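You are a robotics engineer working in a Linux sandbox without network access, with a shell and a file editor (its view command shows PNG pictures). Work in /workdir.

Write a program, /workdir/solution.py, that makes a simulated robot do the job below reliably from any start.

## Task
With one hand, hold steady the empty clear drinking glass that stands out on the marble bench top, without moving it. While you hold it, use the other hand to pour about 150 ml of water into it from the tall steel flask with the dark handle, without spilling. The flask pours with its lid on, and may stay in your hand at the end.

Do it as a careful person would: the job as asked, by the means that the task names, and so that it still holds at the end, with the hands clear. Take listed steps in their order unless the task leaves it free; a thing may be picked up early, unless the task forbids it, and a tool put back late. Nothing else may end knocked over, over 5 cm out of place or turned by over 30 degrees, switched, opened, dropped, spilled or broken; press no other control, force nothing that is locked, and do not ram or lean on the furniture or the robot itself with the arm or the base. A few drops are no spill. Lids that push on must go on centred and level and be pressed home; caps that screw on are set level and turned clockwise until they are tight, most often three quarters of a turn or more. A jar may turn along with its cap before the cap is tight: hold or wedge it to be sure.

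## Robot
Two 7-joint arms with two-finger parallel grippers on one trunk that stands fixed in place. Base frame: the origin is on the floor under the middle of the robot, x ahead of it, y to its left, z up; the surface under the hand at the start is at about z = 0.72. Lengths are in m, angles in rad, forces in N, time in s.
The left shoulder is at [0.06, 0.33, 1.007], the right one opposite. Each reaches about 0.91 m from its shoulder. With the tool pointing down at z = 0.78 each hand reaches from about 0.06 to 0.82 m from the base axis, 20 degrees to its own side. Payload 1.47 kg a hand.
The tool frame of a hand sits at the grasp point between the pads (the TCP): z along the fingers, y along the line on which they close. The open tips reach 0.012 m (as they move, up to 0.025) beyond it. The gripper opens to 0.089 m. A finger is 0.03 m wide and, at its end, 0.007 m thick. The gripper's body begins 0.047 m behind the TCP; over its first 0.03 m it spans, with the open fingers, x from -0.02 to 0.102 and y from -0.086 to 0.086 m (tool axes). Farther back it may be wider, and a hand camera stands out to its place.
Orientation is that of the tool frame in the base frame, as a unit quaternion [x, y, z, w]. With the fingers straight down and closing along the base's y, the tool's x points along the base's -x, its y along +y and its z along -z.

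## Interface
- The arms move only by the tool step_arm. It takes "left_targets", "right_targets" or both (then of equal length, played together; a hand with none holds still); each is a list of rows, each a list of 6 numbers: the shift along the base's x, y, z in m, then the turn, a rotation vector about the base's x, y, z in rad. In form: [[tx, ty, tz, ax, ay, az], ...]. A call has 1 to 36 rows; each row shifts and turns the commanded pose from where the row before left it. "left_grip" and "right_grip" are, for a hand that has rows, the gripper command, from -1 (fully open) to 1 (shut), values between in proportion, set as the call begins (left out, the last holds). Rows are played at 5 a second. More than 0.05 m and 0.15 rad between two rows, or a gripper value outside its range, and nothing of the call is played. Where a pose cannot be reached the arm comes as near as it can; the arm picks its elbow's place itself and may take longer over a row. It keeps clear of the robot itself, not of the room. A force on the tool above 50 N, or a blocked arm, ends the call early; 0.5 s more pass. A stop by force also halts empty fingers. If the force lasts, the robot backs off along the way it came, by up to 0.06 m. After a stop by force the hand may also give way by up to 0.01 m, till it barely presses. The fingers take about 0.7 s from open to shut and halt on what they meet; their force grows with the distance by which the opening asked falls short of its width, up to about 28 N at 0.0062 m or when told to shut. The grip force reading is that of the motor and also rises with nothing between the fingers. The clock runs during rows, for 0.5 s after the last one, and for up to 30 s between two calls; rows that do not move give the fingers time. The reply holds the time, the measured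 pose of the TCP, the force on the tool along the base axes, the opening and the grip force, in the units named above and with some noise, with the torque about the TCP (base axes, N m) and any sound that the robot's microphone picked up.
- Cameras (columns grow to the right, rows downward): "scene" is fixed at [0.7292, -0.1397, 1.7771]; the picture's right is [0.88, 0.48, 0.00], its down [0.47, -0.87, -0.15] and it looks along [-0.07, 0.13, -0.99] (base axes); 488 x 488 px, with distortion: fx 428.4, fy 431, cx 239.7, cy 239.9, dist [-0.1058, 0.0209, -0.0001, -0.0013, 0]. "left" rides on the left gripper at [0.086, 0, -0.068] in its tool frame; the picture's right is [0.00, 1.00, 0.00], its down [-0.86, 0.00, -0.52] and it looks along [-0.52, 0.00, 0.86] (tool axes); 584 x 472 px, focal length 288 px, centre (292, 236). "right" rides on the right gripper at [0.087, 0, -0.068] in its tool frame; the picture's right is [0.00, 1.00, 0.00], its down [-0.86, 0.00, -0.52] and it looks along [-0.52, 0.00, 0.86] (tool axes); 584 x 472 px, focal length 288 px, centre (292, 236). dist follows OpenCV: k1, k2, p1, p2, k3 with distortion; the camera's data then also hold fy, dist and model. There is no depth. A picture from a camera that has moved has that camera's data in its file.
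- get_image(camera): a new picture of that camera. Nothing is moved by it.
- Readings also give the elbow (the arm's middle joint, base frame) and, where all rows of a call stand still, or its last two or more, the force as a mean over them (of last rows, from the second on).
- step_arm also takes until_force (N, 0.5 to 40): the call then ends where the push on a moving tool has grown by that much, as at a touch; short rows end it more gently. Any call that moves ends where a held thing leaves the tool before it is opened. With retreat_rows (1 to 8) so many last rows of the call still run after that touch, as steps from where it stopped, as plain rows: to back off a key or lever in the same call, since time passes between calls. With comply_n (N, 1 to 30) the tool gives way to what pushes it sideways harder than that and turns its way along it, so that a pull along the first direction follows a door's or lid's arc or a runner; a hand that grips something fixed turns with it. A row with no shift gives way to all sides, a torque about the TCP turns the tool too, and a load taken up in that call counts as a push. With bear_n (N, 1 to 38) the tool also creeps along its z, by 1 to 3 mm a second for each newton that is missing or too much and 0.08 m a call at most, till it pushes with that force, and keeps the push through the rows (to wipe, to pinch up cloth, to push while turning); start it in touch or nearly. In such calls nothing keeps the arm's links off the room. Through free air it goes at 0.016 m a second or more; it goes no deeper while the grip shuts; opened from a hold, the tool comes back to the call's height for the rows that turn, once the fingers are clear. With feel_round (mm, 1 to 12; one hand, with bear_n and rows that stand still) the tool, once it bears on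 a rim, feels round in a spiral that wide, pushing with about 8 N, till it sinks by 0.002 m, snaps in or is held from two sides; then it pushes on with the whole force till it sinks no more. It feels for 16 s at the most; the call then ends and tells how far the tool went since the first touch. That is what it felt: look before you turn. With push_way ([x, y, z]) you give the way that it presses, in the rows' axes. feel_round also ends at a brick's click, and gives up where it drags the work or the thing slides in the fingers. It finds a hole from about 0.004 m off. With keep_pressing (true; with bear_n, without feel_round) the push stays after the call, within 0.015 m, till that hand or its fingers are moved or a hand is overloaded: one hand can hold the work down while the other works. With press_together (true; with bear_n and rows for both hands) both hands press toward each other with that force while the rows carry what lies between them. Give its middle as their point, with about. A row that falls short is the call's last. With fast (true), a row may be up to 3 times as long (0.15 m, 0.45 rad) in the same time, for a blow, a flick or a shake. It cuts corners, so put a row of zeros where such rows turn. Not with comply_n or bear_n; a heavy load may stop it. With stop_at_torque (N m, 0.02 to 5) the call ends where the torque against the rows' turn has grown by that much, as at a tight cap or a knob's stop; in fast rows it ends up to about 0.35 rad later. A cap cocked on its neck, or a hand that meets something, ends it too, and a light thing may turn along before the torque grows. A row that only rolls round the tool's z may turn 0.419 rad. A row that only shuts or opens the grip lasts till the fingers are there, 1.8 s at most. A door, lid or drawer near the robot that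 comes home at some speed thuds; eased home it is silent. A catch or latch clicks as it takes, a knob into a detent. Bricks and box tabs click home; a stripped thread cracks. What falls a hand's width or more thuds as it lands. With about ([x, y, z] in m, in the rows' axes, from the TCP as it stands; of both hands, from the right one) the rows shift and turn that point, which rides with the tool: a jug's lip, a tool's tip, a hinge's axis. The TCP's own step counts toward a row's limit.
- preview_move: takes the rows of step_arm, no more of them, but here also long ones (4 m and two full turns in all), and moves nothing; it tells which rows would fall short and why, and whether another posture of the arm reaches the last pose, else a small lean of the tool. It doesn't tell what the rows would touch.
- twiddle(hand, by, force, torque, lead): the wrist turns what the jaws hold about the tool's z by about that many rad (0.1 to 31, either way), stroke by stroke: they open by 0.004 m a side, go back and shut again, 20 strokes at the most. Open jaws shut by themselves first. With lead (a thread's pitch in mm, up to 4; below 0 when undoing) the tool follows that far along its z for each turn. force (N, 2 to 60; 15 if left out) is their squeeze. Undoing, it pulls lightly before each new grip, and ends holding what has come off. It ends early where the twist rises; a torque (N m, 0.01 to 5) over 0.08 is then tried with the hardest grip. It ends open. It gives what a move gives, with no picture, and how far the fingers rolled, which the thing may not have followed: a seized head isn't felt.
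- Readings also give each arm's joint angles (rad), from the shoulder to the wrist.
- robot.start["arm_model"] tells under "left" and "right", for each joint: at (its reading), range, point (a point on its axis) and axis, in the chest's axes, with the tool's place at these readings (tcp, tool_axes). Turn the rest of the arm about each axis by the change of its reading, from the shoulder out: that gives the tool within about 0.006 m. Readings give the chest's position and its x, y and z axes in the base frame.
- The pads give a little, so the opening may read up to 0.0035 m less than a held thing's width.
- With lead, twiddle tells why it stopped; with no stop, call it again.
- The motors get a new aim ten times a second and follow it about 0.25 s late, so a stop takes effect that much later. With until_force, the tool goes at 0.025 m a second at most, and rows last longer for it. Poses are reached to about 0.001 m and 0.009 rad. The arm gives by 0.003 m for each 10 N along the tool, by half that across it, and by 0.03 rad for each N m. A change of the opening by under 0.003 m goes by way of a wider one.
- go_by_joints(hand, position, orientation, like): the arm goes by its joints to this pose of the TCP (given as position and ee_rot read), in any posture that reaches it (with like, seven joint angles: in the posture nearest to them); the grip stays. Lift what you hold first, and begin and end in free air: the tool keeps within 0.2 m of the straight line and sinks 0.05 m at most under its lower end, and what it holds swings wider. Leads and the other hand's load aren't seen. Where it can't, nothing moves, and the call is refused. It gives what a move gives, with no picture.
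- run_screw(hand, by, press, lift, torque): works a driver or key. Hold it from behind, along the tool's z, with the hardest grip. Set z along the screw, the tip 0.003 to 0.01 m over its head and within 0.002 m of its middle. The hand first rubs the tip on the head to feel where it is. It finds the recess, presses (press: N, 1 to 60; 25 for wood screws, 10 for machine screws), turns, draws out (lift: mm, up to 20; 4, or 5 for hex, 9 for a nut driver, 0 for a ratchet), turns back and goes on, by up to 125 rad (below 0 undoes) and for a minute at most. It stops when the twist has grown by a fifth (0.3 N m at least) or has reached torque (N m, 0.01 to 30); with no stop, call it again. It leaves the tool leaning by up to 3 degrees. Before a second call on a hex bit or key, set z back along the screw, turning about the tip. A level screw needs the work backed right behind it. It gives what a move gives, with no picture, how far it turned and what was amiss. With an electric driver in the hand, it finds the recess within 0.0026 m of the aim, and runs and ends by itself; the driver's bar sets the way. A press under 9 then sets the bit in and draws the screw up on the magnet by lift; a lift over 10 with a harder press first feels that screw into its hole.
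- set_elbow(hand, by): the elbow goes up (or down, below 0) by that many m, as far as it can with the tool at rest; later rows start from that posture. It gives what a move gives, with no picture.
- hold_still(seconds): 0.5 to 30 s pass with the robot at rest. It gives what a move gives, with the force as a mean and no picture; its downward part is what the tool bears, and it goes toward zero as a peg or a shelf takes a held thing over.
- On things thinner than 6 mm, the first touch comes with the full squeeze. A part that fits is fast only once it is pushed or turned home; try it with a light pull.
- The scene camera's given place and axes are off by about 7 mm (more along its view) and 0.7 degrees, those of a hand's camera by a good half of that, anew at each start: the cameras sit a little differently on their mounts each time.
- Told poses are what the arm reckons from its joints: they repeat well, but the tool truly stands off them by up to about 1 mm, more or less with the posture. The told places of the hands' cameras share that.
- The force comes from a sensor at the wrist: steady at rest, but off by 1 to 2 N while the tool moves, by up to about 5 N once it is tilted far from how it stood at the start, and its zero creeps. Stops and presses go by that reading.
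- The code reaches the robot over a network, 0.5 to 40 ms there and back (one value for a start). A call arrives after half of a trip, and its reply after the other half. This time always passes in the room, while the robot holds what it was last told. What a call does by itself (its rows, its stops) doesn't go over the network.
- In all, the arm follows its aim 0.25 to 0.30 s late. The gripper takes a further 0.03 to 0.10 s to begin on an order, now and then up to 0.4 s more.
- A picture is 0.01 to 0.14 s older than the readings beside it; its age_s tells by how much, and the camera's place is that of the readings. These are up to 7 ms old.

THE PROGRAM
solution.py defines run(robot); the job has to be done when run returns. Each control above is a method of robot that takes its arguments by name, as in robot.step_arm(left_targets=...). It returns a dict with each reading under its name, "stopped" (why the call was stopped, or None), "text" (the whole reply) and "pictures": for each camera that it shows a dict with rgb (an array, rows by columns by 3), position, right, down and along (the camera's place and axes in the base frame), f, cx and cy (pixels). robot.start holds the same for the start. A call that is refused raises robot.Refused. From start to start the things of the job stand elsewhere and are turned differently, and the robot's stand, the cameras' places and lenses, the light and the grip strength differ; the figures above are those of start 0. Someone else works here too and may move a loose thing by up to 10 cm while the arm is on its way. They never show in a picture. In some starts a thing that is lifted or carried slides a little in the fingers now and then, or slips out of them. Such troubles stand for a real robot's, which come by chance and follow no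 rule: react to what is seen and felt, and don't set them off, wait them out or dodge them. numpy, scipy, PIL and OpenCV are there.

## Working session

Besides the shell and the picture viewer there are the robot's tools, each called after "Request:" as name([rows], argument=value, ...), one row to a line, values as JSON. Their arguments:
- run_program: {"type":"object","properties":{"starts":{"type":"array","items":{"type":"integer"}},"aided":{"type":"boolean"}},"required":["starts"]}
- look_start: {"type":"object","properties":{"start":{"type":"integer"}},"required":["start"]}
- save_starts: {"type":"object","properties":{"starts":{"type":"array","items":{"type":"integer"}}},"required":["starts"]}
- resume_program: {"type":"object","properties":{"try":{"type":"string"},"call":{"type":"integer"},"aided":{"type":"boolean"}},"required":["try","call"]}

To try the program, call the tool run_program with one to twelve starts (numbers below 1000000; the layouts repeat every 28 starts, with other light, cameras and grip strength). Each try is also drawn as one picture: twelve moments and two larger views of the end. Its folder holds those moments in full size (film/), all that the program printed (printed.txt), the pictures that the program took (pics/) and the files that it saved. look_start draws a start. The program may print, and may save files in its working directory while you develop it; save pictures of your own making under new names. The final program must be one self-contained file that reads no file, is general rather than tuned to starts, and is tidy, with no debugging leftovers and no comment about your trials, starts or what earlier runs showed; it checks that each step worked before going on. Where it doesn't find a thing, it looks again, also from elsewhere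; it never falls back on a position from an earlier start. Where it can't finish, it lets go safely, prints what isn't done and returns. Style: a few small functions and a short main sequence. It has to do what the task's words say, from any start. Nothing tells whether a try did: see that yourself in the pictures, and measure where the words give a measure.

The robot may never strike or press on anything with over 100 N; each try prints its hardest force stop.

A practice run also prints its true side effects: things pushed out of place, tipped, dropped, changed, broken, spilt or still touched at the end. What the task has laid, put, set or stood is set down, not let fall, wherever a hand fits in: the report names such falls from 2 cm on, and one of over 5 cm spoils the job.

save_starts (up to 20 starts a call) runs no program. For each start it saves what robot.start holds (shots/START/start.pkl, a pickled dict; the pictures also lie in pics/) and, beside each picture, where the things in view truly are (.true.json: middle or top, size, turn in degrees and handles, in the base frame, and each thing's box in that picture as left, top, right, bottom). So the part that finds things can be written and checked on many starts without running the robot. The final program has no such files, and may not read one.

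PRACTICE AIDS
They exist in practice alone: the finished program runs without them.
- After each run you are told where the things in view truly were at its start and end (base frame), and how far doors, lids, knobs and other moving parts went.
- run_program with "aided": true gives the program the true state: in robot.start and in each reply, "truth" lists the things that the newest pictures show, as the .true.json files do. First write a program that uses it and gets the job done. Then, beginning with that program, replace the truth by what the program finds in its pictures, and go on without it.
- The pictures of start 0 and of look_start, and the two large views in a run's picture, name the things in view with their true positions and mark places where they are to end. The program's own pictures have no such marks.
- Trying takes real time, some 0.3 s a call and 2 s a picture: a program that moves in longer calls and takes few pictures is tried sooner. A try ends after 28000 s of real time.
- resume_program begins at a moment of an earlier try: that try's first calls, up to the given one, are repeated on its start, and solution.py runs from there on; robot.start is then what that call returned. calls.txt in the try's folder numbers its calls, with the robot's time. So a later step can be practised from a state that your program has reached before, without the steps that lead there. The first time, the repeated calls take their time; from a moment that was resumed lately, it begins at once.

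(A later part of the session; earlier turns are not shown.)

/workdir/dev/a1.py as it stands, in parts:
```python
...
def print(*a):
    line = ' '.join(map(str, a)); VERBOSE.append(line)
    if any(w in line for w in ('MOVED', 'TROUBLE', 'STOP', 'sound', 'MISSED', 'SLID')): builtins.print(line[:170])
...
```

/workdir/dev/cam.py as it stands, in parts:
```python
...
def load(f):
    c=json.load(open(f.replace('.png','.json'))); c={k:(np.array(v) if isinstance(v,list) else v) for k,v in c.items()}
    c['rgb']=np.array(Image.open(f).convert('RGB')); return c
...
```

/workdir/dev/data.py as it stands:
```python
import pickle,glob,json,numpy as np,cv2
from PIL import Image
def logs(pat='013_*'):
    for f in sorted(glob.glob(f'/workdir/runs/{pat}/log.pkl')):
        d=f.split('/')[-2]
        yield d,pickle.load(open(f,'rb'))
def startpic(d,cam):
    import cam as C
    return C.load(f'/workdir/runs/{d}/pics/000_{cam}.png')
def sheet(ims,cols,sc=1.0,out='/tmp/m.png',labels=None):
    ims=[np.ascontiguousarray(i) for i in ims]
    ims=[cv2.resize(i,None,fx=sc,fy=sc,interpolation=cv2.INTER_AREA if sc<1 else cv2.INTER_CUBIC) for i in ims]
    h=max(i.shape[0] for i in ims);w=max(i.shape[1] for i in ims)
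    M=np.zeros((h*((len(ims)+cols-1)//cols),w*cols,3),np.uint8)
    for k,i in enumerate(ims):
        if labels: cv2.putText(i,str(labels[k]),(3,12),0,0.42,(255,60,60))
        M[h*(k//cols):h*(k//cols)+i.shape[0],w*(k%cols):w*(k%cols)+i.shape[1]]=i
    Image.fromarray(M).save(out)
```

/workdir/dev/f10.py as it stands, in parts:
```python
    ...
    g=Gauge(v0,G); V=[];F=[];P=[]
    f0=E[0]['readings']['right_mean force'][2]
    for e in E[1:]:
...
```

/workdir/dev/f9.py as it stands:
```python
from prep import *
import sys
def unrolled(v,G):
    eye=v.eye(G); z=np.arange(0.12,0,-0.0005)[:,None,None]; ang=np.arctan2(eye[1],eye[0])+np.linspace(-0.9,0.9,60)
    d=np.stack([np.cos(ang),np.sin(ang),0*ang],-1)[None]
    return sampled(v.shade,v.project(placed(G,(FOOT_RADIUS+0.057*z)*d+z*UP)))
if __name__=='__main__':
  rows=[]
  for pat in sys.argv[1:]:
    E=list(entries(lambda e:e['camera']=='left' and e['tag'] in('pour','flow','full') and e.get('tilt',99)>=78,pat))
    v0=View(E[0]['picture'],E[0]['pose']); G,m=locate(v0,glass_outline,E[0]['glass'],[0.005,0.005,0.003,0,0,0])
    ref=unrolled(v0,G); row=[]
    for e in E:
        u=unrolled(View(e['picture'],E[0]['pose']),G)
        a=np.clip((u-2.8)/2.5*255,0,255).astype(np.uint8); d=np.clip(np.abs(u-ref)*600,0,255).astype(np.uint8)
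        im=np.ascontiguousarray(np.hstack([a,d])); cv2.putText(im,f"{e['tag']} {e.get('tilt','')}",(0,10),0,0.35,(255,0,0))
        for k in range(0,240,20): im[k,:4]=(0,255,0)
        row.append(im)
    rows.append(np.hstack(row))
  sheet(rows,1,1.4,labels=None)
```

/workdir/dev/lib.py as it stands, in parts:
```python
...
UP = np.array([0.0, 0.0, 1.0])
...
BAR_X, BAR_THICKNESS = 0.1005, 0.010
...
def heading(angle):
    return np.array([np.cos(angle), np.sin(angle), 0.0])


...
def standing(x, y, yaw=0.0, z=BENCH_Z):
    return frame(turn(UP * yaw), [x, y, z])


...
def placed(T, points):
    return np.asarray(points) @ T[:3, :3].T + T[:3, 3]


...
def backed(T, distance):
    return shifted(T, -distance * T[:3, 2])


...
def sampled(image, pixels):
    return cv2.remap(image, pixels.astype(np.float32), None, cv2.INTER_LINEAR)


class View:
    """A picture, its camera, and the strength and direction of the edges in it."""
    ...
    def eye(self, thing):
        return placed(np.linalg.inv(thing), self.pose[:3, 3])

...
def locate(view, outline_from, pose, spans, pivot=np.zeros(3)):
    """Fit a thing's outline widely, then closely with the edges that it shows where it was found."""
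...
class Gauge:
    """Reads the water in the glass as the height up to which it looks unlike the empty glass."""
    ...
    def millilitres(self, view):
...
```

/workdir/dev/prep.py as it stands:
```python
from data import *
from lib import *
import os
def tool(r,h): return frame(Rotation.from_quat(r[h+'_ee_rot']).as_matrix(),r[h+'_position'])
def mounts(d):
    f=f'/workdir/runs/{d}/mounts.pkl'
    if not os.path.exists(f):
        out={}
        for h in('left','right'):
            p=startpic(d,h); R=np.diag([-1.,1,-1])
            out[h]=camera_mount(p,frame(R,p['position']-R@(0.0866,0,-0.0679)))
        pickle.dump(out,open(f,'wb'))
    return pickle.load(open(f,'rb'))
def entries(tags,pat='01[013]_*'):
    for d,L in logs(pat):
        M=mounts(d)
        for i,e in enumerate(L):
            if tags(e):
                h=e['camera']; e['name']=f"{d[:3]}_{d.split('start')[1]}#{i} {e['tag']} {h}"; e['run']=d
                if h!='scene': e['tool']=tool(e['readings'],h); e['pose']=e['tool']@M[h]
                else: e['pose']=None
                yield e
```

```bash
cd /workdir/dev; export OMP_NUM_THREADS=1 OPENBLAS_NUM_THREADS=1; python - <<'E'
from prep import *
for d,_ in logs('01[013]_*'):
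    E=list(entries(lambda e:e['camera']=='left' and e['tag'] in('pour','flow','full'),d))
    print(d,[(e['tag'][0],e.get('tilt')) for e in E])
E
cat ../runs/013_start31/verbose.txt | cut -c1-200 | tail -50
```

```text
010_start1 [('p', 55), ('p', 70), ('p', 76), ('p', 79), ('f', 81), ('p', 81), ('f', 82), ('p', 82), ('f', 83), ('p', 83), ('f', 84), ('p', 84), ('f', 85), ('p', 85), ('f', 85.5), ('p', 85.5), ('f', None)]
010_start2 [('p', 55), ('p', 70), ('p', 76), ('p', 79), ('f', 81), ('p', 81), ('f', 82), ('p', 82), ('f', 83), ('p', 83), ('f', 84), ('p', 84), ('f', 85), ('p', 85), ('f', 85.5), ('p', 85.5), ('f', None)]
011_start12 [('p', 55), ('p', 70), ('p', 78), ('p', 81), ('f', 82.5), ('p', 82.5), ('p', 84), ('f', 85), ('p', 85), ('p', 86), ('f', None)]
011_start19 []
011_start21 [('p', 55), ('p', 70), ('p', 78), ('p', 81), ('f', 82.5), ('p', 82.5), ('p', 84), ('f', 85), ('p', 85), ('p', 86), ('f', None)]
011_start27 [('p', 55), ('p', 70), ('p', 78), ('p', 81), ('f', 82.5), ('p', 82.5), ('p', 84), ('f', 85), ('p', 85), ('p', 86), ('f', None)]
011_start3 []
011_start4 [('p', 55), ('p', 70), ('p', 78), ('p', 81), ('f', 82.5), ('p', 82.5), ('p', 84), ('f', 85), ('p', 85), ('p', 86), ('f', None)]
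011_start5 [('p', 55), ('p', 70), ('p', 78), ('p', 81), ('f', 82.5), ('p', 82.5), ('p', 84), ('f', 85), ('p', 85), ('p', 86), ('f', None)]
011_start6 [('p', 55), ('p', 70), ('p', 78), ('p', 81), ('f', 82.5), ('p', 82.5), ('p', 84), ('f', 85), ('p', 85), ('p', 86), ('f', None)]
011_start8 [('p', 55), ('p', 70), ('p', 78), ('p', 81), ('f', 82.5), ('p', 82.5), ('p', 84), ('f', 85), ('p', 85), ('p', 86), ('f', None)]
011_start9 [('p', 55), ('p', 70), ('p', 78), ('p', 81), ('f', 82.5), ('p', 82.5), ('p', 84), ('f', 85), ('p', 85), ('p', 86), ('f', None)]
013_start31 [('p', 55), ('p', 70), ('p', 78), ('p', 81), ('f', 82.5), ('p', 82.5), ('p', 84), ('f', 85), ('p', 85), ('p', 86), ('f', None)]
013_start35 [('p', 55), ('p', 70), ('p', 78), ('p', 81), ('f', 82.5), ('p', 82.5), ('p', 84), ('f', 85), ('p', 85), ('p', 86), ('f', None)]
013_start38 []
013_start39 [('p', 55), ('p', 70), ('p', 78), ('p', 81), ('f', 82.5), ('p', 82.5), ('p', 84), ('f', 85), ('p', 85), ('p', 86), ('f', None)]
013_start41 [('p', 55), ('p', 70), ('p', 78), ('p', 81), ('f', 82.5), ('p', 82.5), ('p', 84), ('f', 85), ('p', 85), ('p', 86), ('f', None)]
013_start42 [('p', 55), ('p', 70), ('p', 78), ('p', 81), ('f', 82.5), ('p', 82.5), ('p', 84), ('f', 85), ('p', 85), ('p', 86), ('f', None)]
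013_start43 [('p', 55), ('p', 70), ('p', 78), ('p', 81), ('f', 82.5), ('p', 82.5), ('p', 84), ('f', 85), ('p', 85), ('p', 86), ('f', None)]
013_start44 []
013_start45 [('p', 55), ('p', 70), ('p', 78), ('p', 81), ('f', 82.5), ('p', 82.5), ('p', 84), ('f', 85), ('p', 85), ('p', 86), ('f', None)]
013_start46 [('p', 55), ('p', 70), ('p', 78), ('p', 81), ('f', 82.5), ('p', 82.5), ('p', 84), ('f', 85), ('p', 85), ('p', 86), ('f', None)]
013_start47 [('p', 55), ('p', 70), ('p', 78), ('p', 81), ('f', 82.5), ('p', 82.5), ('p', 84), ('f', 85), ('p', 85), ('p', 86), ('f', None)]
013_start48 [('p', 55), ('p', 70), ('p', 78), ('p', 81), ('f', 82.5), ('p', 82.5), ('p', 84), ('f', 85), ('p', 85), ('p', 86), ('f', None)]
fetch 0.79 (0.682,-0.253,0.720,y-64,t0) 105 [-0.836  0.214  0.24   2.203 -1.2   -1.201  0.647]
MISSED [-0.836  0.214  0.24   2.203 -1.2   -1.201  0.647] [ 0.398  0.45  -1.152  2.157 -1.002 -1.548  0.871]
fetch 0.87 (0.682,-0.253,0.720,y-64,t0) 105 [-1.738  0.541  1.282  2.247 -1.341 -0.817  0.466]
  [15] scene flask entry: flask ([0.689, -0.267, 0.866], -64.0, 0) glass ([0.686, 0.015], 0) 
  [17] right flask 1: flask ([0.689, -0.267, 0.866], -64.0, 0) glass ([0.686, 0.015], 0) 
  [19] right flask 2: flask ([0.689, -0.267, 0.866], -64.0, 0) glass ([0.686, 0.015], 0) 
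  [22] right flask 3: flask ([0.689, -0.267, 0.866], -64.0, 0) glass ([0.686, 0.015], 0) 
  [25] shut F [ 0.79 -2.52  0.2 ] M [-0.45 -0.25  0.12] w 0.01 27.4
  [25] right held: flask ([0.689, -0.267, 0.866], -64.0, 0) glass ([0.686, 0.015], 0) inhand [-1.  0.  1.] dtilt -0.8
  [30] lifted F [ -0.16  -0.61 -12.43] M [-0.76 -0.23  0.08] w 0.0109 26.7
  [30] right held: flask ([0.678, -0.244, 0.917], -64.0, 21) glass ([0.686, 0.015], 0) inhand [-1.  0. -2.] dtilt 1.0
station 0.87 105 -15
  [33] waiting F [ -0.07  -0.8  -12.32] M [-0.43  0.05  0.1 ] w 0.01 26.7
  [33] right held: flask ([0.759, -0.254, 0.909], -75.0, 39) glass ([0.686, 0.015], 0) inhand [-2.  1. -0.] dtilt -1.0
  [40] scene glass entry: flask ([0.759, -0.254, 0.91], -75.0, 39) glass ([0.686, 0.015], 0) inhand [-2.  1.  1.] dtilt -1.0
  [43] left glass 1: flask ([0.759, -0.254, 0.91], -75.0, 39) glass ([0.686, 0.015], 0) inhand [-2.  1.  1.] dtilt -1.0
  [45] left glass 2: flask ([0.759, -0.254, 0.909], -75.0, 39) glass ([0.686, 0.015], 0) inhand [-2.  1.  0.] dtilt -1.0
  [48] left glass 3: flask ([0.759, -0.254, 0.91], -75.0, 39) glass ([0.686, 0.015], 0) inhand [-2.  1.  1.] dtilt -1.0
  [51] glass held F [-0.04 -0.03  0.2 ] M [0.   0.05 0.  ] w 0.0677 20.9
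  [51] left glass held: flask ([0.759, -0.254, 0.91], -75.0, 39) glass ([0.687, 0.014], 0) inhand [-2.  1.  1.] dtilt -1.0
  [56] first F [  0.24  -0.56 -12.26] M [-0.08  0.17  0.1 ] w 0.01 26.7
  [56] right held: flask ([0.733, -0.156, 0.896], -76.0, 54) glass ([0.687, 0.014], 0) inhand [-2.  1.  0.] dtilt -0.7
  [56] left pour: flask ([0.733, -0.156, 0.896], -76.0, 54) glass ([0.687, 0.014], 0) inhand [-2.  1.  0.] dtilt -0.7
  [60] tilt 70 F [  0.13  -0.73 -12.29] M [0.27 0.25 0.13] w 0.01 26.7
  [60] left pour: flask ([0.732, -0.152, 0.914], -77.0, 69) glass ([0.687, 0.014], 0) inhand [-3.  1.  1.] dtilt -0.7
  [64] tilt 78 F [ -0.08  -0.63 -12.25] M [0.39 0.32 0.09] w 0.01 26.8
  [64] left pour: flask ([0.73, -0.146, 0.933], -76.0, 77) glass ([0.687, 0.014], 0) inhand [-2.  1.  1.] dtilt -0.6
  [68] tilt 81 F [  0.17  -0.45 -12.26] M [0.43 0.32 0.07] w 0.01 26.9
  [68] left pour: flask ([0.73, -0.143, 0.941], -77.0, 79) glass ([0.687, 0.014], 0) inhand [-2.  1.  1.] dtilt -1.7
  [70] left flow: flask ([0.729, -0.141, 0.945], -78.0, 81) glass ([0.687, 0.014], 0) inhand [-3.  1.  1.] dtilt -1.2
  [73] tilt 82.5 F [  0.18  -0.51 -12.22] M [0.44 0.33 0.08] w 0.01 27.4
  [73] left pour: flask ([0.729, -0.141, 0.945], -78.0, 81) glass ([0.687, 0.014], 0) inhand [-3.  1.  1.] dtilt -1.2
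  [77] tilt 84 F [  0.15  -0.55 -11.93] M [0.44 0.25 0.08] w 0.01 26.7
  [77] left pour: flask ([0.729, -0.14, 0.95], -78.0, 83) glass ([0.687, 0.014], 0) inhand [-2.  2.  1.] dtilt -0.9
  [78] left flow: flask ([0.729, -0.138, 0.952], -78.0, 84) glass ([0.687, 0.014], 0) inhand [-2.  1.  1.] dtilt -0.9
  [81] tilt 85 F [  0.02  -0.55 -11.15] M [0.41 0.27 0.09] w 0.01 27.0
  [81] left pour: flask ([0.729, -0.139, 0.952], -78.0, 84) glass ([0.687, 0.014], 0) inhand [-3.  1.  0.] dtilt -0.9
  [86] tilt 86 F [  0.05  -0.62 -10.59] M [0.38 0.34 0.1 ] w 0.01 26.9
  [86] left pour: flask ([0.728, -0.137, 0.955], -79.0, 84) glass ([0.687, 0.014], 0) inhand [-2.  1.  1.] dtilt -1.6
  [86] right held: flask ([0.728, -0.137, 0.955], -79.0, 84) glass ([0.687, 0.014], 0) inhand [-2.  1.  1.] dtilt -1.6
  [92] back F [  0.17  -0.67 -10.84] M [-0.41  0.07  0.11] w 0.01 26.9
  [92] left full: flask ([0.759, -0.256, 0.91], -76.0, 40) glass ([0.687, 0.014], 0) inhand [-2.  1.  1.] dtilt -1.3
  [96] left after: flask ([0.759, -0.256, 0.91], -76.0, 40) glass ([0.687, 0.014], 0) inhand [-2.  1.  1.] dtilt -1.3
  [107] over target F [ -0.08  -0.67 -10.88] M [-0.77 -0.19  0.12] w 0.01 27.4
  [107] right held: flask ([0.664, -0.216, 0.921], -64.0, 19) glass ([0.687, 0.014], 0) inhand [-1.  1.  0.] dtilt -1.0
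  !! step_arm stopped in row 13 (right hand): the force on the tool changed by as much as was asked; the []
  [111] touch True -0.0002 F [ 0.26 -1.14 -9.55] M [-0.75 -0.24  0.1 ] w 0.01 26.6
  [115] stood F [-0.01 -0.19 -5.68] M [-0.71 -0.12  0.1 ] w 0.01 26.8
  [120] right flask 1: flask ([0.688, -0.263, 0.866], -64.0, 0) glass ([0.687, 0.014], 0) 
put (0.682,-0.253,0.720,y-64,t0) (0.681,-0.249,0.720,y-64,t0)
```

```bash
cd /workdir/dev; export OMP_NUM_THREADS=1 OPENBLAS_NUM_THREADS=1; python f9.py 013_start31 013_start41 013_start45 011_start5 && cp /tmp/m.png /tmp/u.png && echo ok
```

```text
ok
```

View /tmp/u.png

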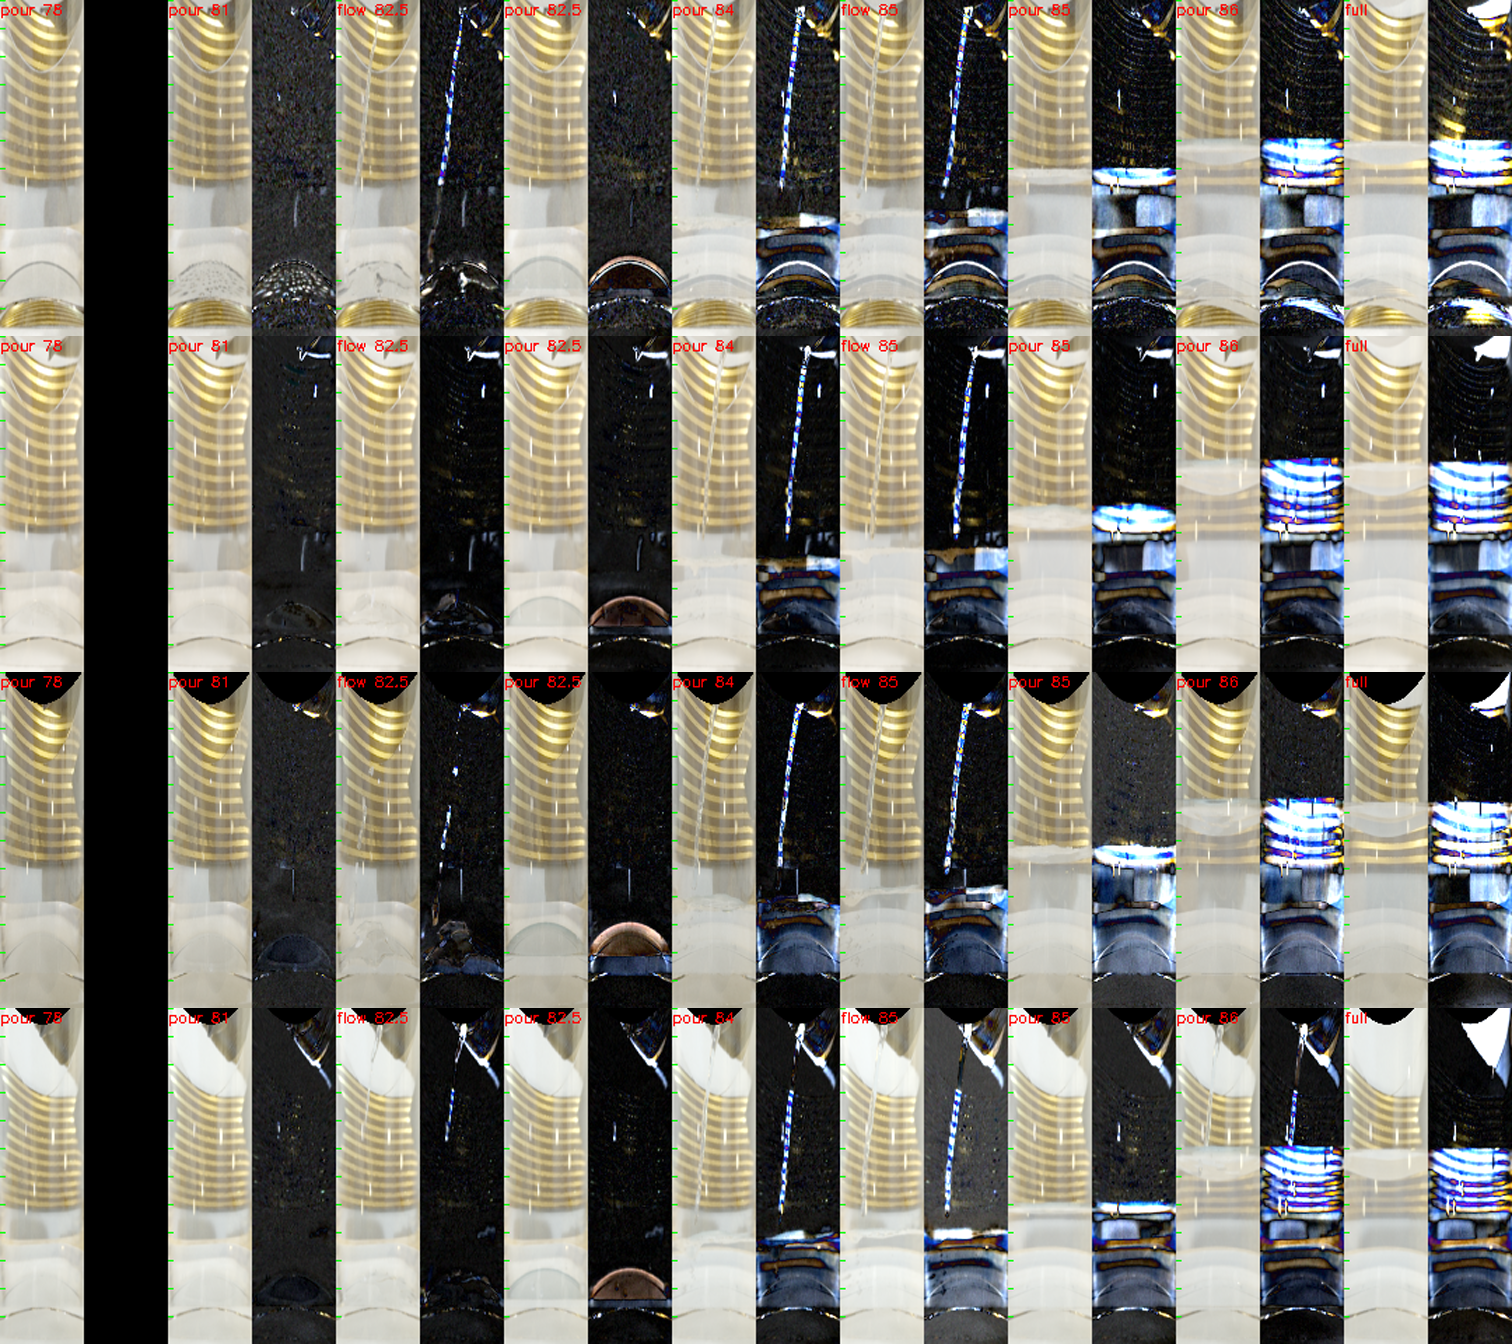

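```bash
cd /workdir/dev; export OMP_NUM_THREADS=1 OPENBLAS_NUM_THREADS=1; cat > f11.py <<'E'
from prep import *
import sys
out=[]
for d,_ in logs('01[013]_*'):
    E=list(entries(lambda e:e['camera']=='left' and e['tag'] in('pour','flow','full'),d))
    if not E or d=='013_start39': continue
    f0=E[0]['readings']['right_mean force'][2]
    E=E[1:]
    v0=View(E[0]['picture'],E[0]['pose']); G,m=locate(v0,glass_outline,E[0]['glass'],[0.005,0.005,0.003,0,0,0])
    g=Gauge(v0,G); P=[]
    for e in E[1:]:
        g.millilitres(View(e['picture'],E[0]['pose'])); P.append((e['tag'],e.get('tilt'),g.profile,(e['readings']['right_mean force'][2]-f0)*102 if e['tag']=='pour' else np.nan))
    out.append((d,m,g.eye,P))
pickle.dump(out,open('/tmp/prof.pkl','wb'))
rows=[np.repeat(np.clip(np.array([p[2] for p in P[-9:]]).T[::-1]/0.08*255,0,255),7,1).astype(np.uint8) for d,m,eye,P in out]
sheet([cv2.cvtColor(np.pad(r,((0,2),(0,8)),constant_values=90),cv2.COLOR_GRAY2RGB) for r in rows],10,2,out='/tmp/p.png')
print([(round(m,2),round(eye[2],3)) for d,m,eye,P in out])
E
python f11.py && echo ok
```

```text
[(np.float64(0.94), np.float64(0.046)), (np.float64(0.99), np.float64(0.053)), (np.float64(1.02), np.float64(0.049)), (np.float64(1.01), np.float64(0.048)), (np.float64(1.06), np.float64(0.046)), (np.float64(1.0), np.float64(0.048)), (np.float64(1.0), np.float64(0.042)), (np.float64(0.96), np.float64(0.046)), (np.float64(0.99), np.float64(0.047)), (np.float64(0.98), np.float64(0.05)), (np.float64(1.04), np.float64(0.048)), (np.float64(1.02), np.float64(0.045)), (np.float64(1.01), np.float64(0.044)), (np.float64(1.0), np.float64(0.046)), (np.float64(1.07), np.float64(0.048)), (np.float64(1.05), np.float64(0.045)), (np.float64(0.91), np.float64(0.048)), (np.float64(1.02), np.float64(0.046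)), (np.float64(1.13), np.float64(0.047))]
ok
```

View /tmp/p.png

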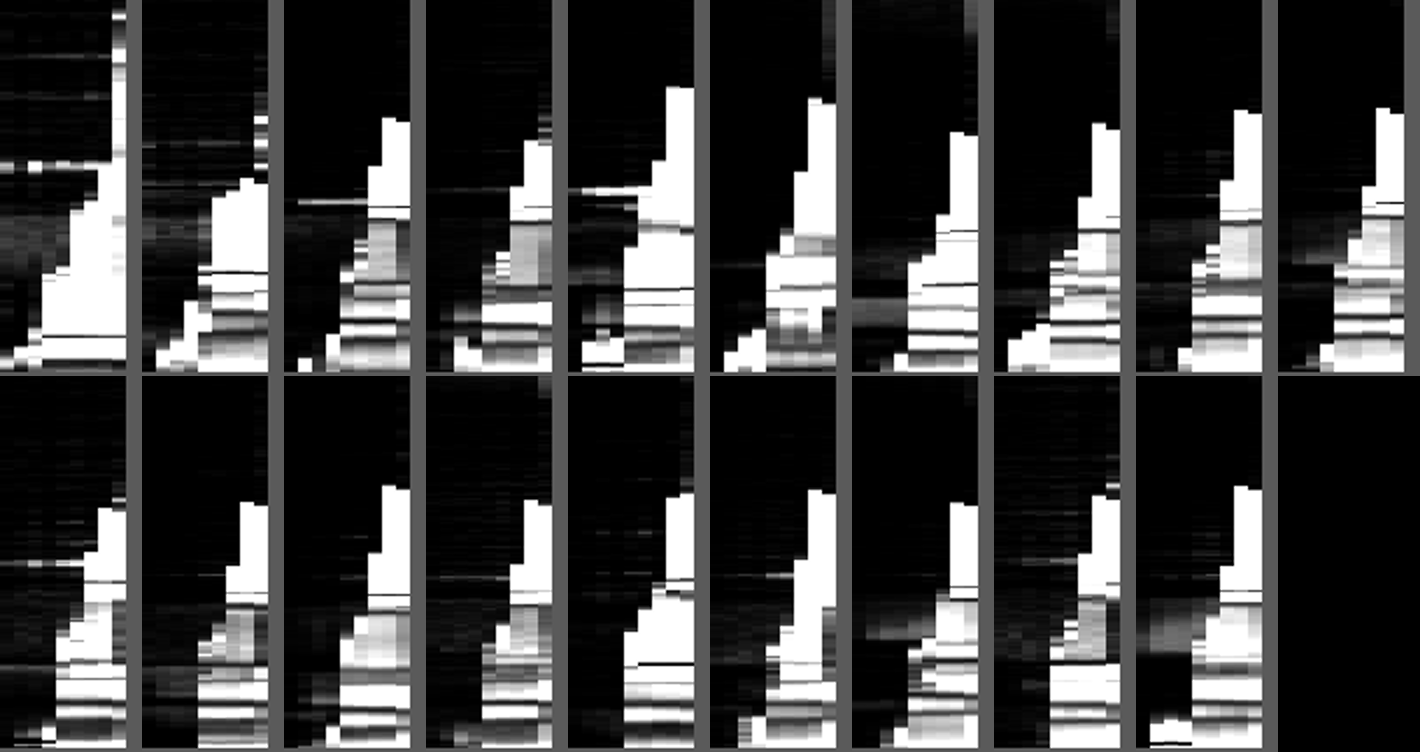

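```bash
cd /workdir/dev; export OMP_NUM_THREADS=1 OPENBLAS_NUM_THREADS=1; python - <<'E'
import pickle,numpy as np
np.set_printoptions(precision=0, suppress=True, linewidth=200)
H=np.arange(0.012,0.105,0.0005); R=0.026+0.0075*H/0.132
D=[]
for d,m,eye,P in pickle.load(open('/tmp/prof.pkl','rb')):
    V=[1e6*np.pi*0.0005*(R[:np.argmax(np.r_[0,np.cumsum(np.clip(p[2]/0.035-1,-0.7,1))])]**2).sum() for p in P]
    print(d[4:].ljust(8),np.array(V),np.array([p[3] for p in P if p[0]=='pour']))
    D.append(V[-2]-P[-2][3])
print(np.mean(D),np.std(D))
E
cut -c1-210 ../runs/013_start39/verbose.txt | grep -v "left \(pour\|flow\)" | head -50; grep -h SLID ../runs/*/printed.txt | head
```

```text
start1   [  0.   0.   0.   0.   0.   0.   9.  15.  25.  58.  63.  99. 105. 131. 219.] [-28. -45. -18. -20. -35.  16.  64. 129.]
start2   [  0.   0.   0.   0.   0.   0.   0.  14.  19.  42.  63. 106. 112. 120. 163.] [  4.  -1.  -9. -24.   2.  16.  89. 115.]
start12  [  0.   8.   0.  22.  60.  79. 128. 162. 159.] [  0. -20.  21.  20. 111. 152.]
start21  [  0.   0.  20.  14.  39.  71. 115. 146. 146.] [ -4.   1.   0.  59. 114. 163.]
start27  [  0.  17.  24.  19.  75. 115. 132. 185. 184.] [-27. -23.  42.  81. 143. 188.]
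start4   [  0.  11.  20.  25.  70.  83. 124. 176. 172.] [-15.  -9.   5.  27.  98. 149.]
start5   [  0.   0.   1.  10.  65.  70.  96. 152. 149.] [ 12.  11.   2.  44.  79. 136.]
start6   [  0.  18.  24.  28.  66.  73. 108. 158. 153.] [ 30.  24.  52.  90. 120. 161.]
start8   [  0.   0.   0.  14.  65.  76. 119. 168. 165.] [-11.   0.   1.  47.  88. 157.]
start9   [  0.   0.   0.  16.  65.  80. 115. 169. 165.] [ -2. -12. -22.  21. 103. 151.]
start31  [  0.   0.   0.  12.  70.  78. 121. 152. 150.] [  1.   0.   4.  34. 113. 170.]
start35  [  0.   0.   0.   0.  63.  74. 112. 156. 153.] [ -4.   4. -20.  29.  95. 153.]
start41  [  0.   0.   0.  12.  65.  79. 121. 168. 165.] [-10.   2.   4.  51. 111. 168.]
start42  [  0.   0.   8.   0.  61.  74. 113. 158. 153.] [  3.   1. -15.  41. 108. 146.]
start43  [  0.   0.   0.   0.  69.  83.  97. 159. 162.] [ -9. -15.   1.  41.  95. 144.]
start45  [  0.   0.  17.  18.  60.  73. 116. 165. 162.] [  6.  -3.   8.  57. 121. 171.]
start46  [  0.   0.   2.  11.  29.  65.  93. 156. 153.] [-27. -27.   2.  36.  71. 124.]
start47  [  0.   0.   0.   0.  65.  76. 120. 160. 158.] [-14.  -3. -14.  40. 108. 138.]
start48  [  0.  14.  17.  16.  65.  80. 112. 168. 165.] [ 12.   7.  20.  54. 113. 164.]
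6.814390590413286 13.218843314303175
start (0.624,-0.161,0.720,y156,t0) (0.718,0.081,0.724,y-0,t0)
turn right 0.72 (0.624,-0.161,0.720,y156,t0) (0.500,-0.280,0.720,y165,t0) 9
  [7] scene flask entry: flask ([0.61, -0.155, 0.866], 156.0, 0) glass ([0.718, 0.081], 0) 
  [9] right flask 1: flask ([0.61, -0.155, 0.866], 156.0, 0) glass ([0.718, 0.081], 0) 
  [11] right flask 2: flask ([0.61, -0.155, 0.866], 156.0, 0) glass ([0.718, 0.081], 0) 
  [15] right flask 3: flask ([0.61, -0.155, 0.866], 156.0, 0) glass ([0.718, 0.081], 0) 
  [17] shut F [-3.11  0.18 -1.21] M [0.39 0.29 0.06] w 0.01 28.0
  [17] right held: flask ([0.61, -0.155, 0.866], 156.0, 0) glass ([0.718, 0.081], 0) inhand [-4.  1.  2.] dtilt -1.1
  [23] lifted F [ -0.74  -1.16 -13.75] M [ 0.34  0.61 -0.07] w 0.01 27.9
  [23] right held: flask ([0.637, -0.167, 0.92], 156.0, 19) glass ([0.718, 0.081], 0) inhand [-3.  0.  3.] dtilt -0.9
  [27] over target F [ -0.81  -0.91 -13.77] M [ 0.23  0.66 -0.11] w 0.01 28.1
  [27] right held: flask ([0.539, -0.291, 0.923], 165.0, 19) glass ([0.718, 0.081], 0) inhand [-3.  1.  2.] dtilt -1.0
  !! step_arm stopped in row 14 (right hand): the force on the tool changed by as much as was asked; the []
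  [32] touch True -0.0015 F [ -1.24  -1.   -11.33] M [ 0.18  0.59 -0.12] w 0.01 28.0
  [36] stood F [-0.41 -1.14 -1.79] M [ 0.28  0.39 -0.08] w 0.01 27.8
  [41] right flask 1: flask ([0.489, -0.279, 0.866], 165.0, 0) glass ([0.718, 0.081], 0) 
put (0.500,-0.280,0.720,y165,t0) (0.504,-0.283,0.720,y165,t0)
fetch 0.71 (0.504,-0.283,0.720,y165,t0) 75 [ 1.311  1.078 -1.046  0.931 -0.627  2.371  1.673]
  [53] scene flask entry: flask ([0.489, -0.279, 0.866], 165.0, 0) glass ([0.718, 0.081], 0) 
  [55] right flask 1: flask ([0.489, -0.279, 0.866], 165.0, 0) glass ([0.718, 0.081], 0) 
  [57] right flask 2: flask ([0.489, -0.279, 0.866], 165.0, 0) glass ([0.718, 0.081], 0) 
  [60] right flask 3: flask ([0.489, -0.279, 0.866], 165.0, 0) glass ([0.718, 0.081], 0) 
  [63] shut F [ 0.77  0.08 -1.43] M [-0.03  0.51 -0.29] w 0.01 28.5
  [63] right held: flask ([0.49, -0.279, 0.866], 165.0, 0) glass ([0.718, 0.081], 0) inhand [-3. -1.  1.] dtilt -0.6
  [68] lifted F [  1.73  -0.21 -13.89] M [ 0.15  0.67 -0.26] w 0.01 27.2
  [68] right held: flask ([0.507, -0.286, 0.89], 165.0, 19) glass ([0.718, 0.081], 0) inhand [ -2.   1. -29.] dtilt -1.1
station 0.71 75 -30
  [76] waiting F [  0.68  -1.47 -13.06] M [-0.03 -0.13  0.17] w 0.0095 28.1
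  [76] right held: flask ([0.627, -0.212, 0.875], -105.0, 39) glass ([0.718, 0.081], 0) inhand [ -2. -11. -41.] dtilt -1.1
  [84] scene glass entry: flask ([0.627, -0.212, 0.875], -105.0, 39) glass ([0.718, 0.081], 0) inhand [ -2. -11. -41.] dtilt -1.1
  [86] left glass 1: flask ([0.627, -0.212, 0.875], -105.0, 39) glass ([0.718, 0.081], 0) inhand [ -2. -11. -41.] dtilt -1.2
  [88] left glass 2: flask ([0.627, -0.212, 0.875], -105.0, 39) glass ([0.718, 0.081], 0) inhand [ -2. -11. -41.] dtilt -1.1
  !! step_arm stopped in row 5 (left hand): the arm was blocked (forearm on something outside); the comm ['the left forearm leant on something, up to 52 N', 'hardest press of base, trunk or arm so far: 51 N', '
  [92] left glass 3: flask ([0.627, -0.212, 0.875], -105.0, 39) glass ([0.718, 0.081], 0) inhand [ -2. -11. -41.] dtilt -1.1
  [94] glass held F [ 0.3   0.37 -0.1 ] M [-0.03  0.07 -0.07] w 0.0621 0.1
  [94] left glass held: flask ([0.627, -0.212, 0.875], -105.0, 39) glass ([0.719, 0.07], 0) inhand [ -2. -11. -41.] dtilt -1.1
  [98] first F [ 0.62 -1.69 -7.16] M [ 0.39 -0.2   0.18] w 0.01 27.9
  [98] right held: flask ([0.653, -0.13, 0.865], -105.0, 53) glass ([0.719, 0.07], 0) inhand [ -4. -11. -42.] dtilt -1.5
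  [103] tilt 70 F [  0.59  -1.73 -13.29] M [ 0.78 -0.35  0.21] w 0.01 28.0
  [107] tilt 78 F [  0.62  -1.71 -13.4 ] M [ 0.88 -0.38  0.2 ] w 0.0116 28.2
  [112] tilt 81 F [  0.62  -1.76 -13.31] M [ 0.92 -0.37  0.2 ] w 0.0128 27.8
  [117] tilt 82.5 F [  0.63  -1.64 -13.22] M [ 0.93 -0.37  0.18] w 0.0133 27.6
  [121] tilt 84 F [  0.57  -1.69 -13.16] M [ 0.94 -0.36  0.2 ] w 0.0136 28.3
  [125] tilt 85 F [  0.59  -1.8  -13.23] M [ 0.95 -0.37  0.22] w 0.0139 28.4
  [130] tilt 86 F [  0.6   -1.74 -13.2 ] M [ 0.95 -0.37  0.2 ] w 0.0145 28.0
  [130] right held: flask ([0.659, -0.108, 0.936], -106.0, 76) glass ([0.719, 0.07], 0) inhand [-16. -11. -29.] dtilt -9.9
  [136] back F [  0.52  -2.21 -10.8 ] M [-0.24 -0.02  0.19] w 0.0095 28.1
  [136] left full: flask ([0.628, -0.225, 0.874], -105.0, 40) glass ([0.719, 0.07], 0) inhand [ -2. -10. -42.] dtilt -0.5
  [140] left after: flask ([0.628, -0.224, 0.874], -105.0, 40) glass ([0.719, 0.07], 0) inhand [ -2. -11. -42.] dtilt -0.4
  [158] over target F [ 3.93  0.46 -5.09] M [ 0.1  -0.47 -0.19] w 0.01 27.9
```

```bash
cd /workdir/dev; export OMP_NUM_THREADS=1 OPENBLAS_NUM_THREADS=1; grep -h -A3 '!!' ../runs/01[13]_*/verbose.txt ../runs/011_*/printed.txt 2>/dev/null | grep -v "as much as was asked" | grep -A3 '!!' | cut -c1-420 | head -40; cat t4.py t2.py | head -80
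```

```text
  !! step_arm stopped in row 5 (left hand): the arm was blocked (forearm on something outside); the comm ['the left forearm leant on something, up to 52 N', 'hardest press of base, trunk or arm so far: 51 N', 'stops so far: 1']
  [92] left glass 3: flask ([0.627, -0.212, 0.875], -105.0, 39) glass ([0.718, 0.081], 0) inhand [ -2. -11. -41.] dtilt -1.1
  [94] glass held F [ 0.3   0.37 -0.1 ] M [-0.03  0.07 -0.07] w 0.0621 0.1
  [94] left glass held: flask ([0.627, -0.212, 0.875], -105.0, 39) glass ([0.719, 0.07], 0) inhand [ -2. -11. -41.] dtilt -1.1
--
  !! step_arm stopped in row 6 (left hand): the arm was blocked (forearm on something outside); the comm ['the left forearm leant on something, up to 18 N', 'stops so far: 1']
  [42] left flask 1: flask ([0.51, -0.204, 0.866], -15.0, 0) glass ([0.613, 0.031], 0) 
  !! step_arm  ['the left forearm leant on something, up to 6 N', 'stops so far: 1']
put (0.500,-0.200,0.720,y-15,t0) (0.495,-0.200,0.720,y-15,t0)
fetch 0.86 (0.495,-0.200,0.720,y-15,t0) 120 [ 1.435 -1.433 -1.344  1.984  0.125  1.007 -1.394]
MISSED [ 1.435 -1.433 -1.344  1.984  0.125  1.007 -1.394] [ 1.381 -0.927 -1.559  1.937  0.698  1.206 -1.798]
--
  !! step_arm stopped in row 13 (left hand): the arm was blocked; the commanded pose is now the measured ['stops so far: 1']
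STOP stopped in row 13 (left hand): the arm was blocked; the commanded pose is now the measured one
  [30] lifted F [-3.25 -0.87 -4.78] M [ 0.25 -0.38  0.37] w 0.01 27.8
  [30] left held: flask ([0.816, -0.173, 0.88], 55.0, 21) glass ([0.719, 0.081], 0) inhand [-2. -2.  1.] dtilt -0.4
from t2 import *
def trial(st,F,G,tray,name):
    arms={h:Arm(st,h) for h in('left','right')}
    gb=placed_balls(G,GLASS_BALLS)
    pb={h:arms[h].balls(PARKED[h][None])[0] for h in arms}
    things={'left':np.vstack([gb,pb['right']]),'right':np.vstack([gb,pb['left']])}
    for h in arms: arms[h].posture=PARKED[h]
    t=time.time(); S=plan_stations(arms['left'],G)
    print(name,fs(F),G[:2,3],end=' ')
    def rt(h,b,th):
        t0=time.time(); r=arms[h].route(b,th+(0,0,0,0.05))
        if r is None: return 'NOROUTE'
        n=0;L=len(r);z=arms[h].forward(r)[0][:,2].min()
        while len(r)>1: r=r[arms[h].plain_stretch(r):]; n+=1
        return f'{L}/{n}/z{z:.2f}'
    for k in range(3):
        fb=placed_balls(F,FLASK_BALLS)
        f=plan_fetch(arms['right'],F,G,S,things['right'])
        print('fetch',f and f'{f.ease:.2f} {f.station.way/DEG:.0f}',end=' ')
        p=None if f and f.ease>=0.3 else plan_shift(arms,F,G,S,things,tray)
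        if p and (not f or p.ease>f.ease+0.25):
            print(f'| turn {p.ease-0.15:.2f} {p.hand} {p.sweep/DEG:.0f} {fs(p.target)}',rt(p.hand,p.posture,np.vstack([gb,fb])),end=' '); F=p.target
        elif f: print(rt('right',f.posture,np.vstack([gb,fb])),rt('left',f.station.posture,gb),end=' '); break
        else: print('FAIL',end=' '); break
    print(f'{time.time()-t:.1f}s',flush=True)
if __name__=='__main__':
  for s in range(int(sys.argv[1]),28,2):
    st,F,G=layout(s); trial(st,F,G,G[:2,3]+(0.011,0.007),s)
from lib import *
import pickle,json,time,sys
np.set_printoptions(precision=2,suppress=True,linewidth=220)
def layout(s):
    st=pickle.load(open(f'../shots/{s}/start.pkl','rb'))
    T={t['name']:t for t in json.load(open(f'../shots/{s}/pics/000_scene.true.json'))['things']}
    y=T['steel flask']['yaw']*DEG
    return st,standing(*(np.array(T['steel flask']['centre'])-0.016*heading(y))[:2],y),standing(*T['drinking glass']['centre'][:2],0,0.724)
def fs(F): return f'({F[0,3]:.2f},{F[1,3]:.2f},{yaw_of(F)/DEG:.0f})'
if __name__=='__main__':
  for s in range(28):
    st,F,G=layout(s); arms={h:Arm(st,h) for h in('left','right')}
    gb=placed_balls(G,GLASS_BALLS)
    t=time.time(); S=plan_stations(arms,G); t1=time.time()
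    f=best_of(plan_fetches(arms['right'],S,F,G,gb)); t2=time.time()
    print(s,fs(F),G[:2,3], 'fetch',f and f'{f.ease:.2f} {f.station.way/DEG:.0f}',f'{t2-t1:.1f}s',end=' ')
    if not f or f.ease<0.4:
        P=list(plan_pickups(arms,F,{'left':gb,'right':gb}))
        print('pick',[(h[0],int(np.sign(g[1,2])),int(g[2,2]<-0.1),round(float(e[0]),1)) for h,g,Q,e in P],end=' ')
        t=time.time(); best=None;n=0
        for target in free_places(F,G[:2,3]+(0.011,0.007)):
            n+=1
            l=[(e,h,sw) for h,g,Q,ee in P for e,q,sw in plan_landings(arms[h],Q,ee,lifting(F)[-1],g,target,gb)]
            if not l: continue
            f=best_of(plan_fetches(arms['right'],S[:4],target,G,gb))
            if not f: continue
            e=min(max(l)[0],f.ease)
            if best is None or e>best[0]: best=(e,max(l),fs(target))
            if e>0.6: break
        print(n,best and f'{best[0]:.2f} {best[1][1]} {best[1][2]/DEG:.0f} {best[2]}',f'{time.time()-t:.1f}s',end='')
    print(flush=True)
```

```bash
cd /workdir/dev; export OMP_NUM_THREADS=1 OPENBLAS_NUM_THREADS=1; cat > f12.py <<'E'
from prep import *
import sys,time
np.set_printoptions(precision=2, suppress=True, linewidth=200)
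rng=np.random.default_rng(1)
key=sys.argv[1]; of={'flask':flask_outline,'glass':glass_outline}[key]
R={}
for e in entries(lambda e:e['tag'] in(key+' 1',key+' 2',key+' 3'),'013_*'):
    v=View(e['picture'],e['pose']); F=e[key]
    far=e['tag'].endswith('1'); s=0.04 if far else 0.012; a=(0.25 if far else 0.1)*(key=='flask')
    for kind,d in (('in',rng.uniform(0.4,0.75)*s),('out',rng.uniform(1.5*s,0.1)),('out',rng.uniform(1.5*s,3*s))):
        P0=F@standing(*(d*heading(rng.uniform(0,7)))[:2],rng.uniform(-0.6*a,0.6*a),0)
        P,m=locate(v,of,P0,[s,s,0.002,0,0,a],np.array([0.05,0,0]))
        err=np.linalg.norm(placed(np.linalg.inv(F)@P,[BAR_X*(key=='flask'),0,0])[:2]-[BAR_X*(key=='flask'),0])*1000
        R.setdefault(e['tag'],[]).append((kind,m,err,d*1000,e['name']))
for k,r in R.items():
    print(k,'in: low match',[(round(x[1],2),round(x[2],1)) for x in sorted((x for x in r if x[0]=='in'),key=lambda x:x[1])[:5]],'max err',round(max(x[2] for x in r if x[0]=='in'),1))
    print('   wrong: high match',[(round(x[1],2),round(x[2]),round(x[3])) for x in sorted((x for x in r if x[2]>5),key=lambda x:-x[1])[:8]])
E
(python f12.py flask > /tmp/a.txt &  python f12.py glass > /tmp/b.txt; wait); sed 's/np.float64//g;s/np.float32//g' /tmp/a.txt /tmp/b.txt
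```

```text
flask 1 in: low match [((1.17), (1.4)), ((1.18), (0.4)), ((1.21), (1.3)), ((1.28), (0.5)), ((1.28), (0.6))] max err 4.2
   wrong: high match [((1.2), 5, 62), ((0.87), 25, 70), ((0.83), 11, 66), ((0.66), 39, 68), ((0.66), 39, 77), ((0.62), 97, 80), ((0.59), 110, 78), ((0.53), 53, 89)]
flask 2 in: low match [((1.05), (0.9)), ((1.22), (0.4)), ((1.23), (3.0)), ((1.23), (1.9)), ((1.24), (1.2))] max err 3.0
   wrong: high match [((1.07), 8, 18), ((0.86), 7, 22), ((0.67), 9, 20), ((0.67), 24, 28), ((0.65), 16, 21), ((0.63), 28, 26), ((0.58), 26, 29), ((0.56), 26, 28)]
flask 3 in: low match [((0.89), (0.9)), ((0.93), (2.1)), ((0.93), (1.3)), ((0.96), (1.0)), ((1.0), (1.7))] max err 4.9
   wrong: high match [((0.72), 11, 24), ((0.66), 13, 27), ((0.61), 27, 28), ((0.59), 16, 23), ((0.57), 27, 30), ((0.54), 23, 32), ((0.53), 26, 33), ((0.53), 24, 27)]
glass 1 in: low match [((0.92), (2.4)), ((0.95), (2.0)), ((0.98), (2.1)), ((1.02), (3.4)), ((1.04), (1.6))] max err 4.2
   wrong: high match [((0.64), 65, 84), ((0.62), 51, 70), ((0.57), 63, 73), ((0.57), 49, 70), ((0.56), 21, 67), ((0.55), 101, 98), ((0.53), 59, 69), ((0.52), 78, 92)]
glass 2 in: low match [((0.72), (2.7)), ((0.8), (1.9)), ((0.86), (1.8)), ((0.87), (3.0)), ((0.87), (2.6))] max err 3.0
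   wrong: high match [((0.63), 7, 20), ((0.56), 7, 21), ((0.55), 10, 25), ((0.43), 69, 71), ((0.38), 57, 61), ((0.38), 22, 26), ((0.37), 14, 23), ((0.29), 85, 74)]
glass 3 in: low match [((0.65), (0.5)), ((0.66), (0.9)), ((0.69), (1.9)), ((0.7), (0.2)), ((0.72), (1.0))] max err 1.9
   wrong: high match [((0.48), 5, 18), ((0.4), 32, 29), ((0.36), 76, 83), ((0.33), 35, 31), ((0.32), 74, 72), ((0.3), 16, 22), ((0.29), 10, 23), ((0.26), 91, 82)]
```

```bash
cd /workdir/dev; export OMP_NUM_THREADS=1 OPENBLAS_NUM_THREADS=1; cat > f13.py <<'E'
from prep import *
np.set_printoptions(precision=1, suppress=True, linewidth=200)
R=[]
for e in entries(lambda e:e['tag']=='held','013_*'):
    v=View(e['picture'],e['pose']); g=e['grasp']; P0=e['tool']@np.linalg.inv(g); T=e['truth']
    if 'steel flask' not in T: continue
    bar=np.array([BAR_X,0,g[2,3]])
    off=P0[:3,:3].T@(T['steel flask']['centre']-placed(P0,[0.016,0,0.146]))*1000
    o=[]
    for sp in ([0.003,0.012,0.04,0.15,0.06,0.03],[0.003,0.016,0.036,0.2,0.06,0.03]):
        P,m=locate(v,flask_outline,backed(P0,0.025),sp,bar+0.025*UP)
        o+=[1000*(placed(np.linalg.inv(P)@P0,bar)[2]-bar[2])+off[2],m*10]
    R.append(o)
    if abs(off[2])>8: print(e['name'],off,np.array(o))
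R=np.array(R); print(len(R),np.median(R,0),np.percentile(R,[0,3,10,90,97,100],axis=0))
E
python f13.py; python - <<'E'
import pickle
st=pickle.load(open('/workdir/shots/0/start.pkl','rb')); print(st.keys())
E
grep -n "get_image" ../runs/013_start31/calls.txt | head -2
```

```text
013_39#13 held right [ -2.4   1.3 -28.9] [-0.4 11.9 -0.4 12. ]
013_39#14 held right [ -1.8 -11.2 -41.2] [ 1.3 10.4  1.1 10.5]
013_39#20 held right [ -3.9 -10.8 -42. ] [0.7 9.1 0.8 9.3]
013_39#31 held right [-16.2 -10.6 -29.1] [18.1  3.9 18.5  3.9]
013_39#34 held right [ -3.4 -11.6 -42.3] [-0.3  9.2  0.2  9.2]
013_46#5 held right [  2.5   2.7 -11.8] [-4.6 11.2 -4.6 11.2]
013_46#23 held right [ -2.6   1.8 -11.6] [ 1.2 10.4  1.1 10.4]
013_46#26 held right [ -2.    1.9 -12.7] [ 0.5 10.4  0.4 10.4]
84 [ 1.8 10.7  1.7 10.7] [[-5.9  3.9 -5.8  3.9]
 [-1.5  8.6 -1.4  8.6]
 [-0.4  9.4 -0.4  9.4]
 [ 2.7 12.2  2.8 12.3]
 [ 3.7 12.6  4.2 12.6]
 [18.1 12.9 18.5 12.9]]
dict_keys(['stopped', 'text', 'clock', 'left_position', 'left_ee_rot', 'left_wrist_force', 'left_moment', 'left_width', 'left_grip_force', 'left_joint angles', 'left_elbow', 'right_position', 'right_ee_rot', 'right_wrist_force', 'right_moment', 'right_width', 'right_grip_force', 'right_joint angles', 'right_elbow', 'chest position', 'chest axes', 'pictures', 'arm_model'])
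7:7 15.0 s get_image
9:9 17.4 s get_image
```

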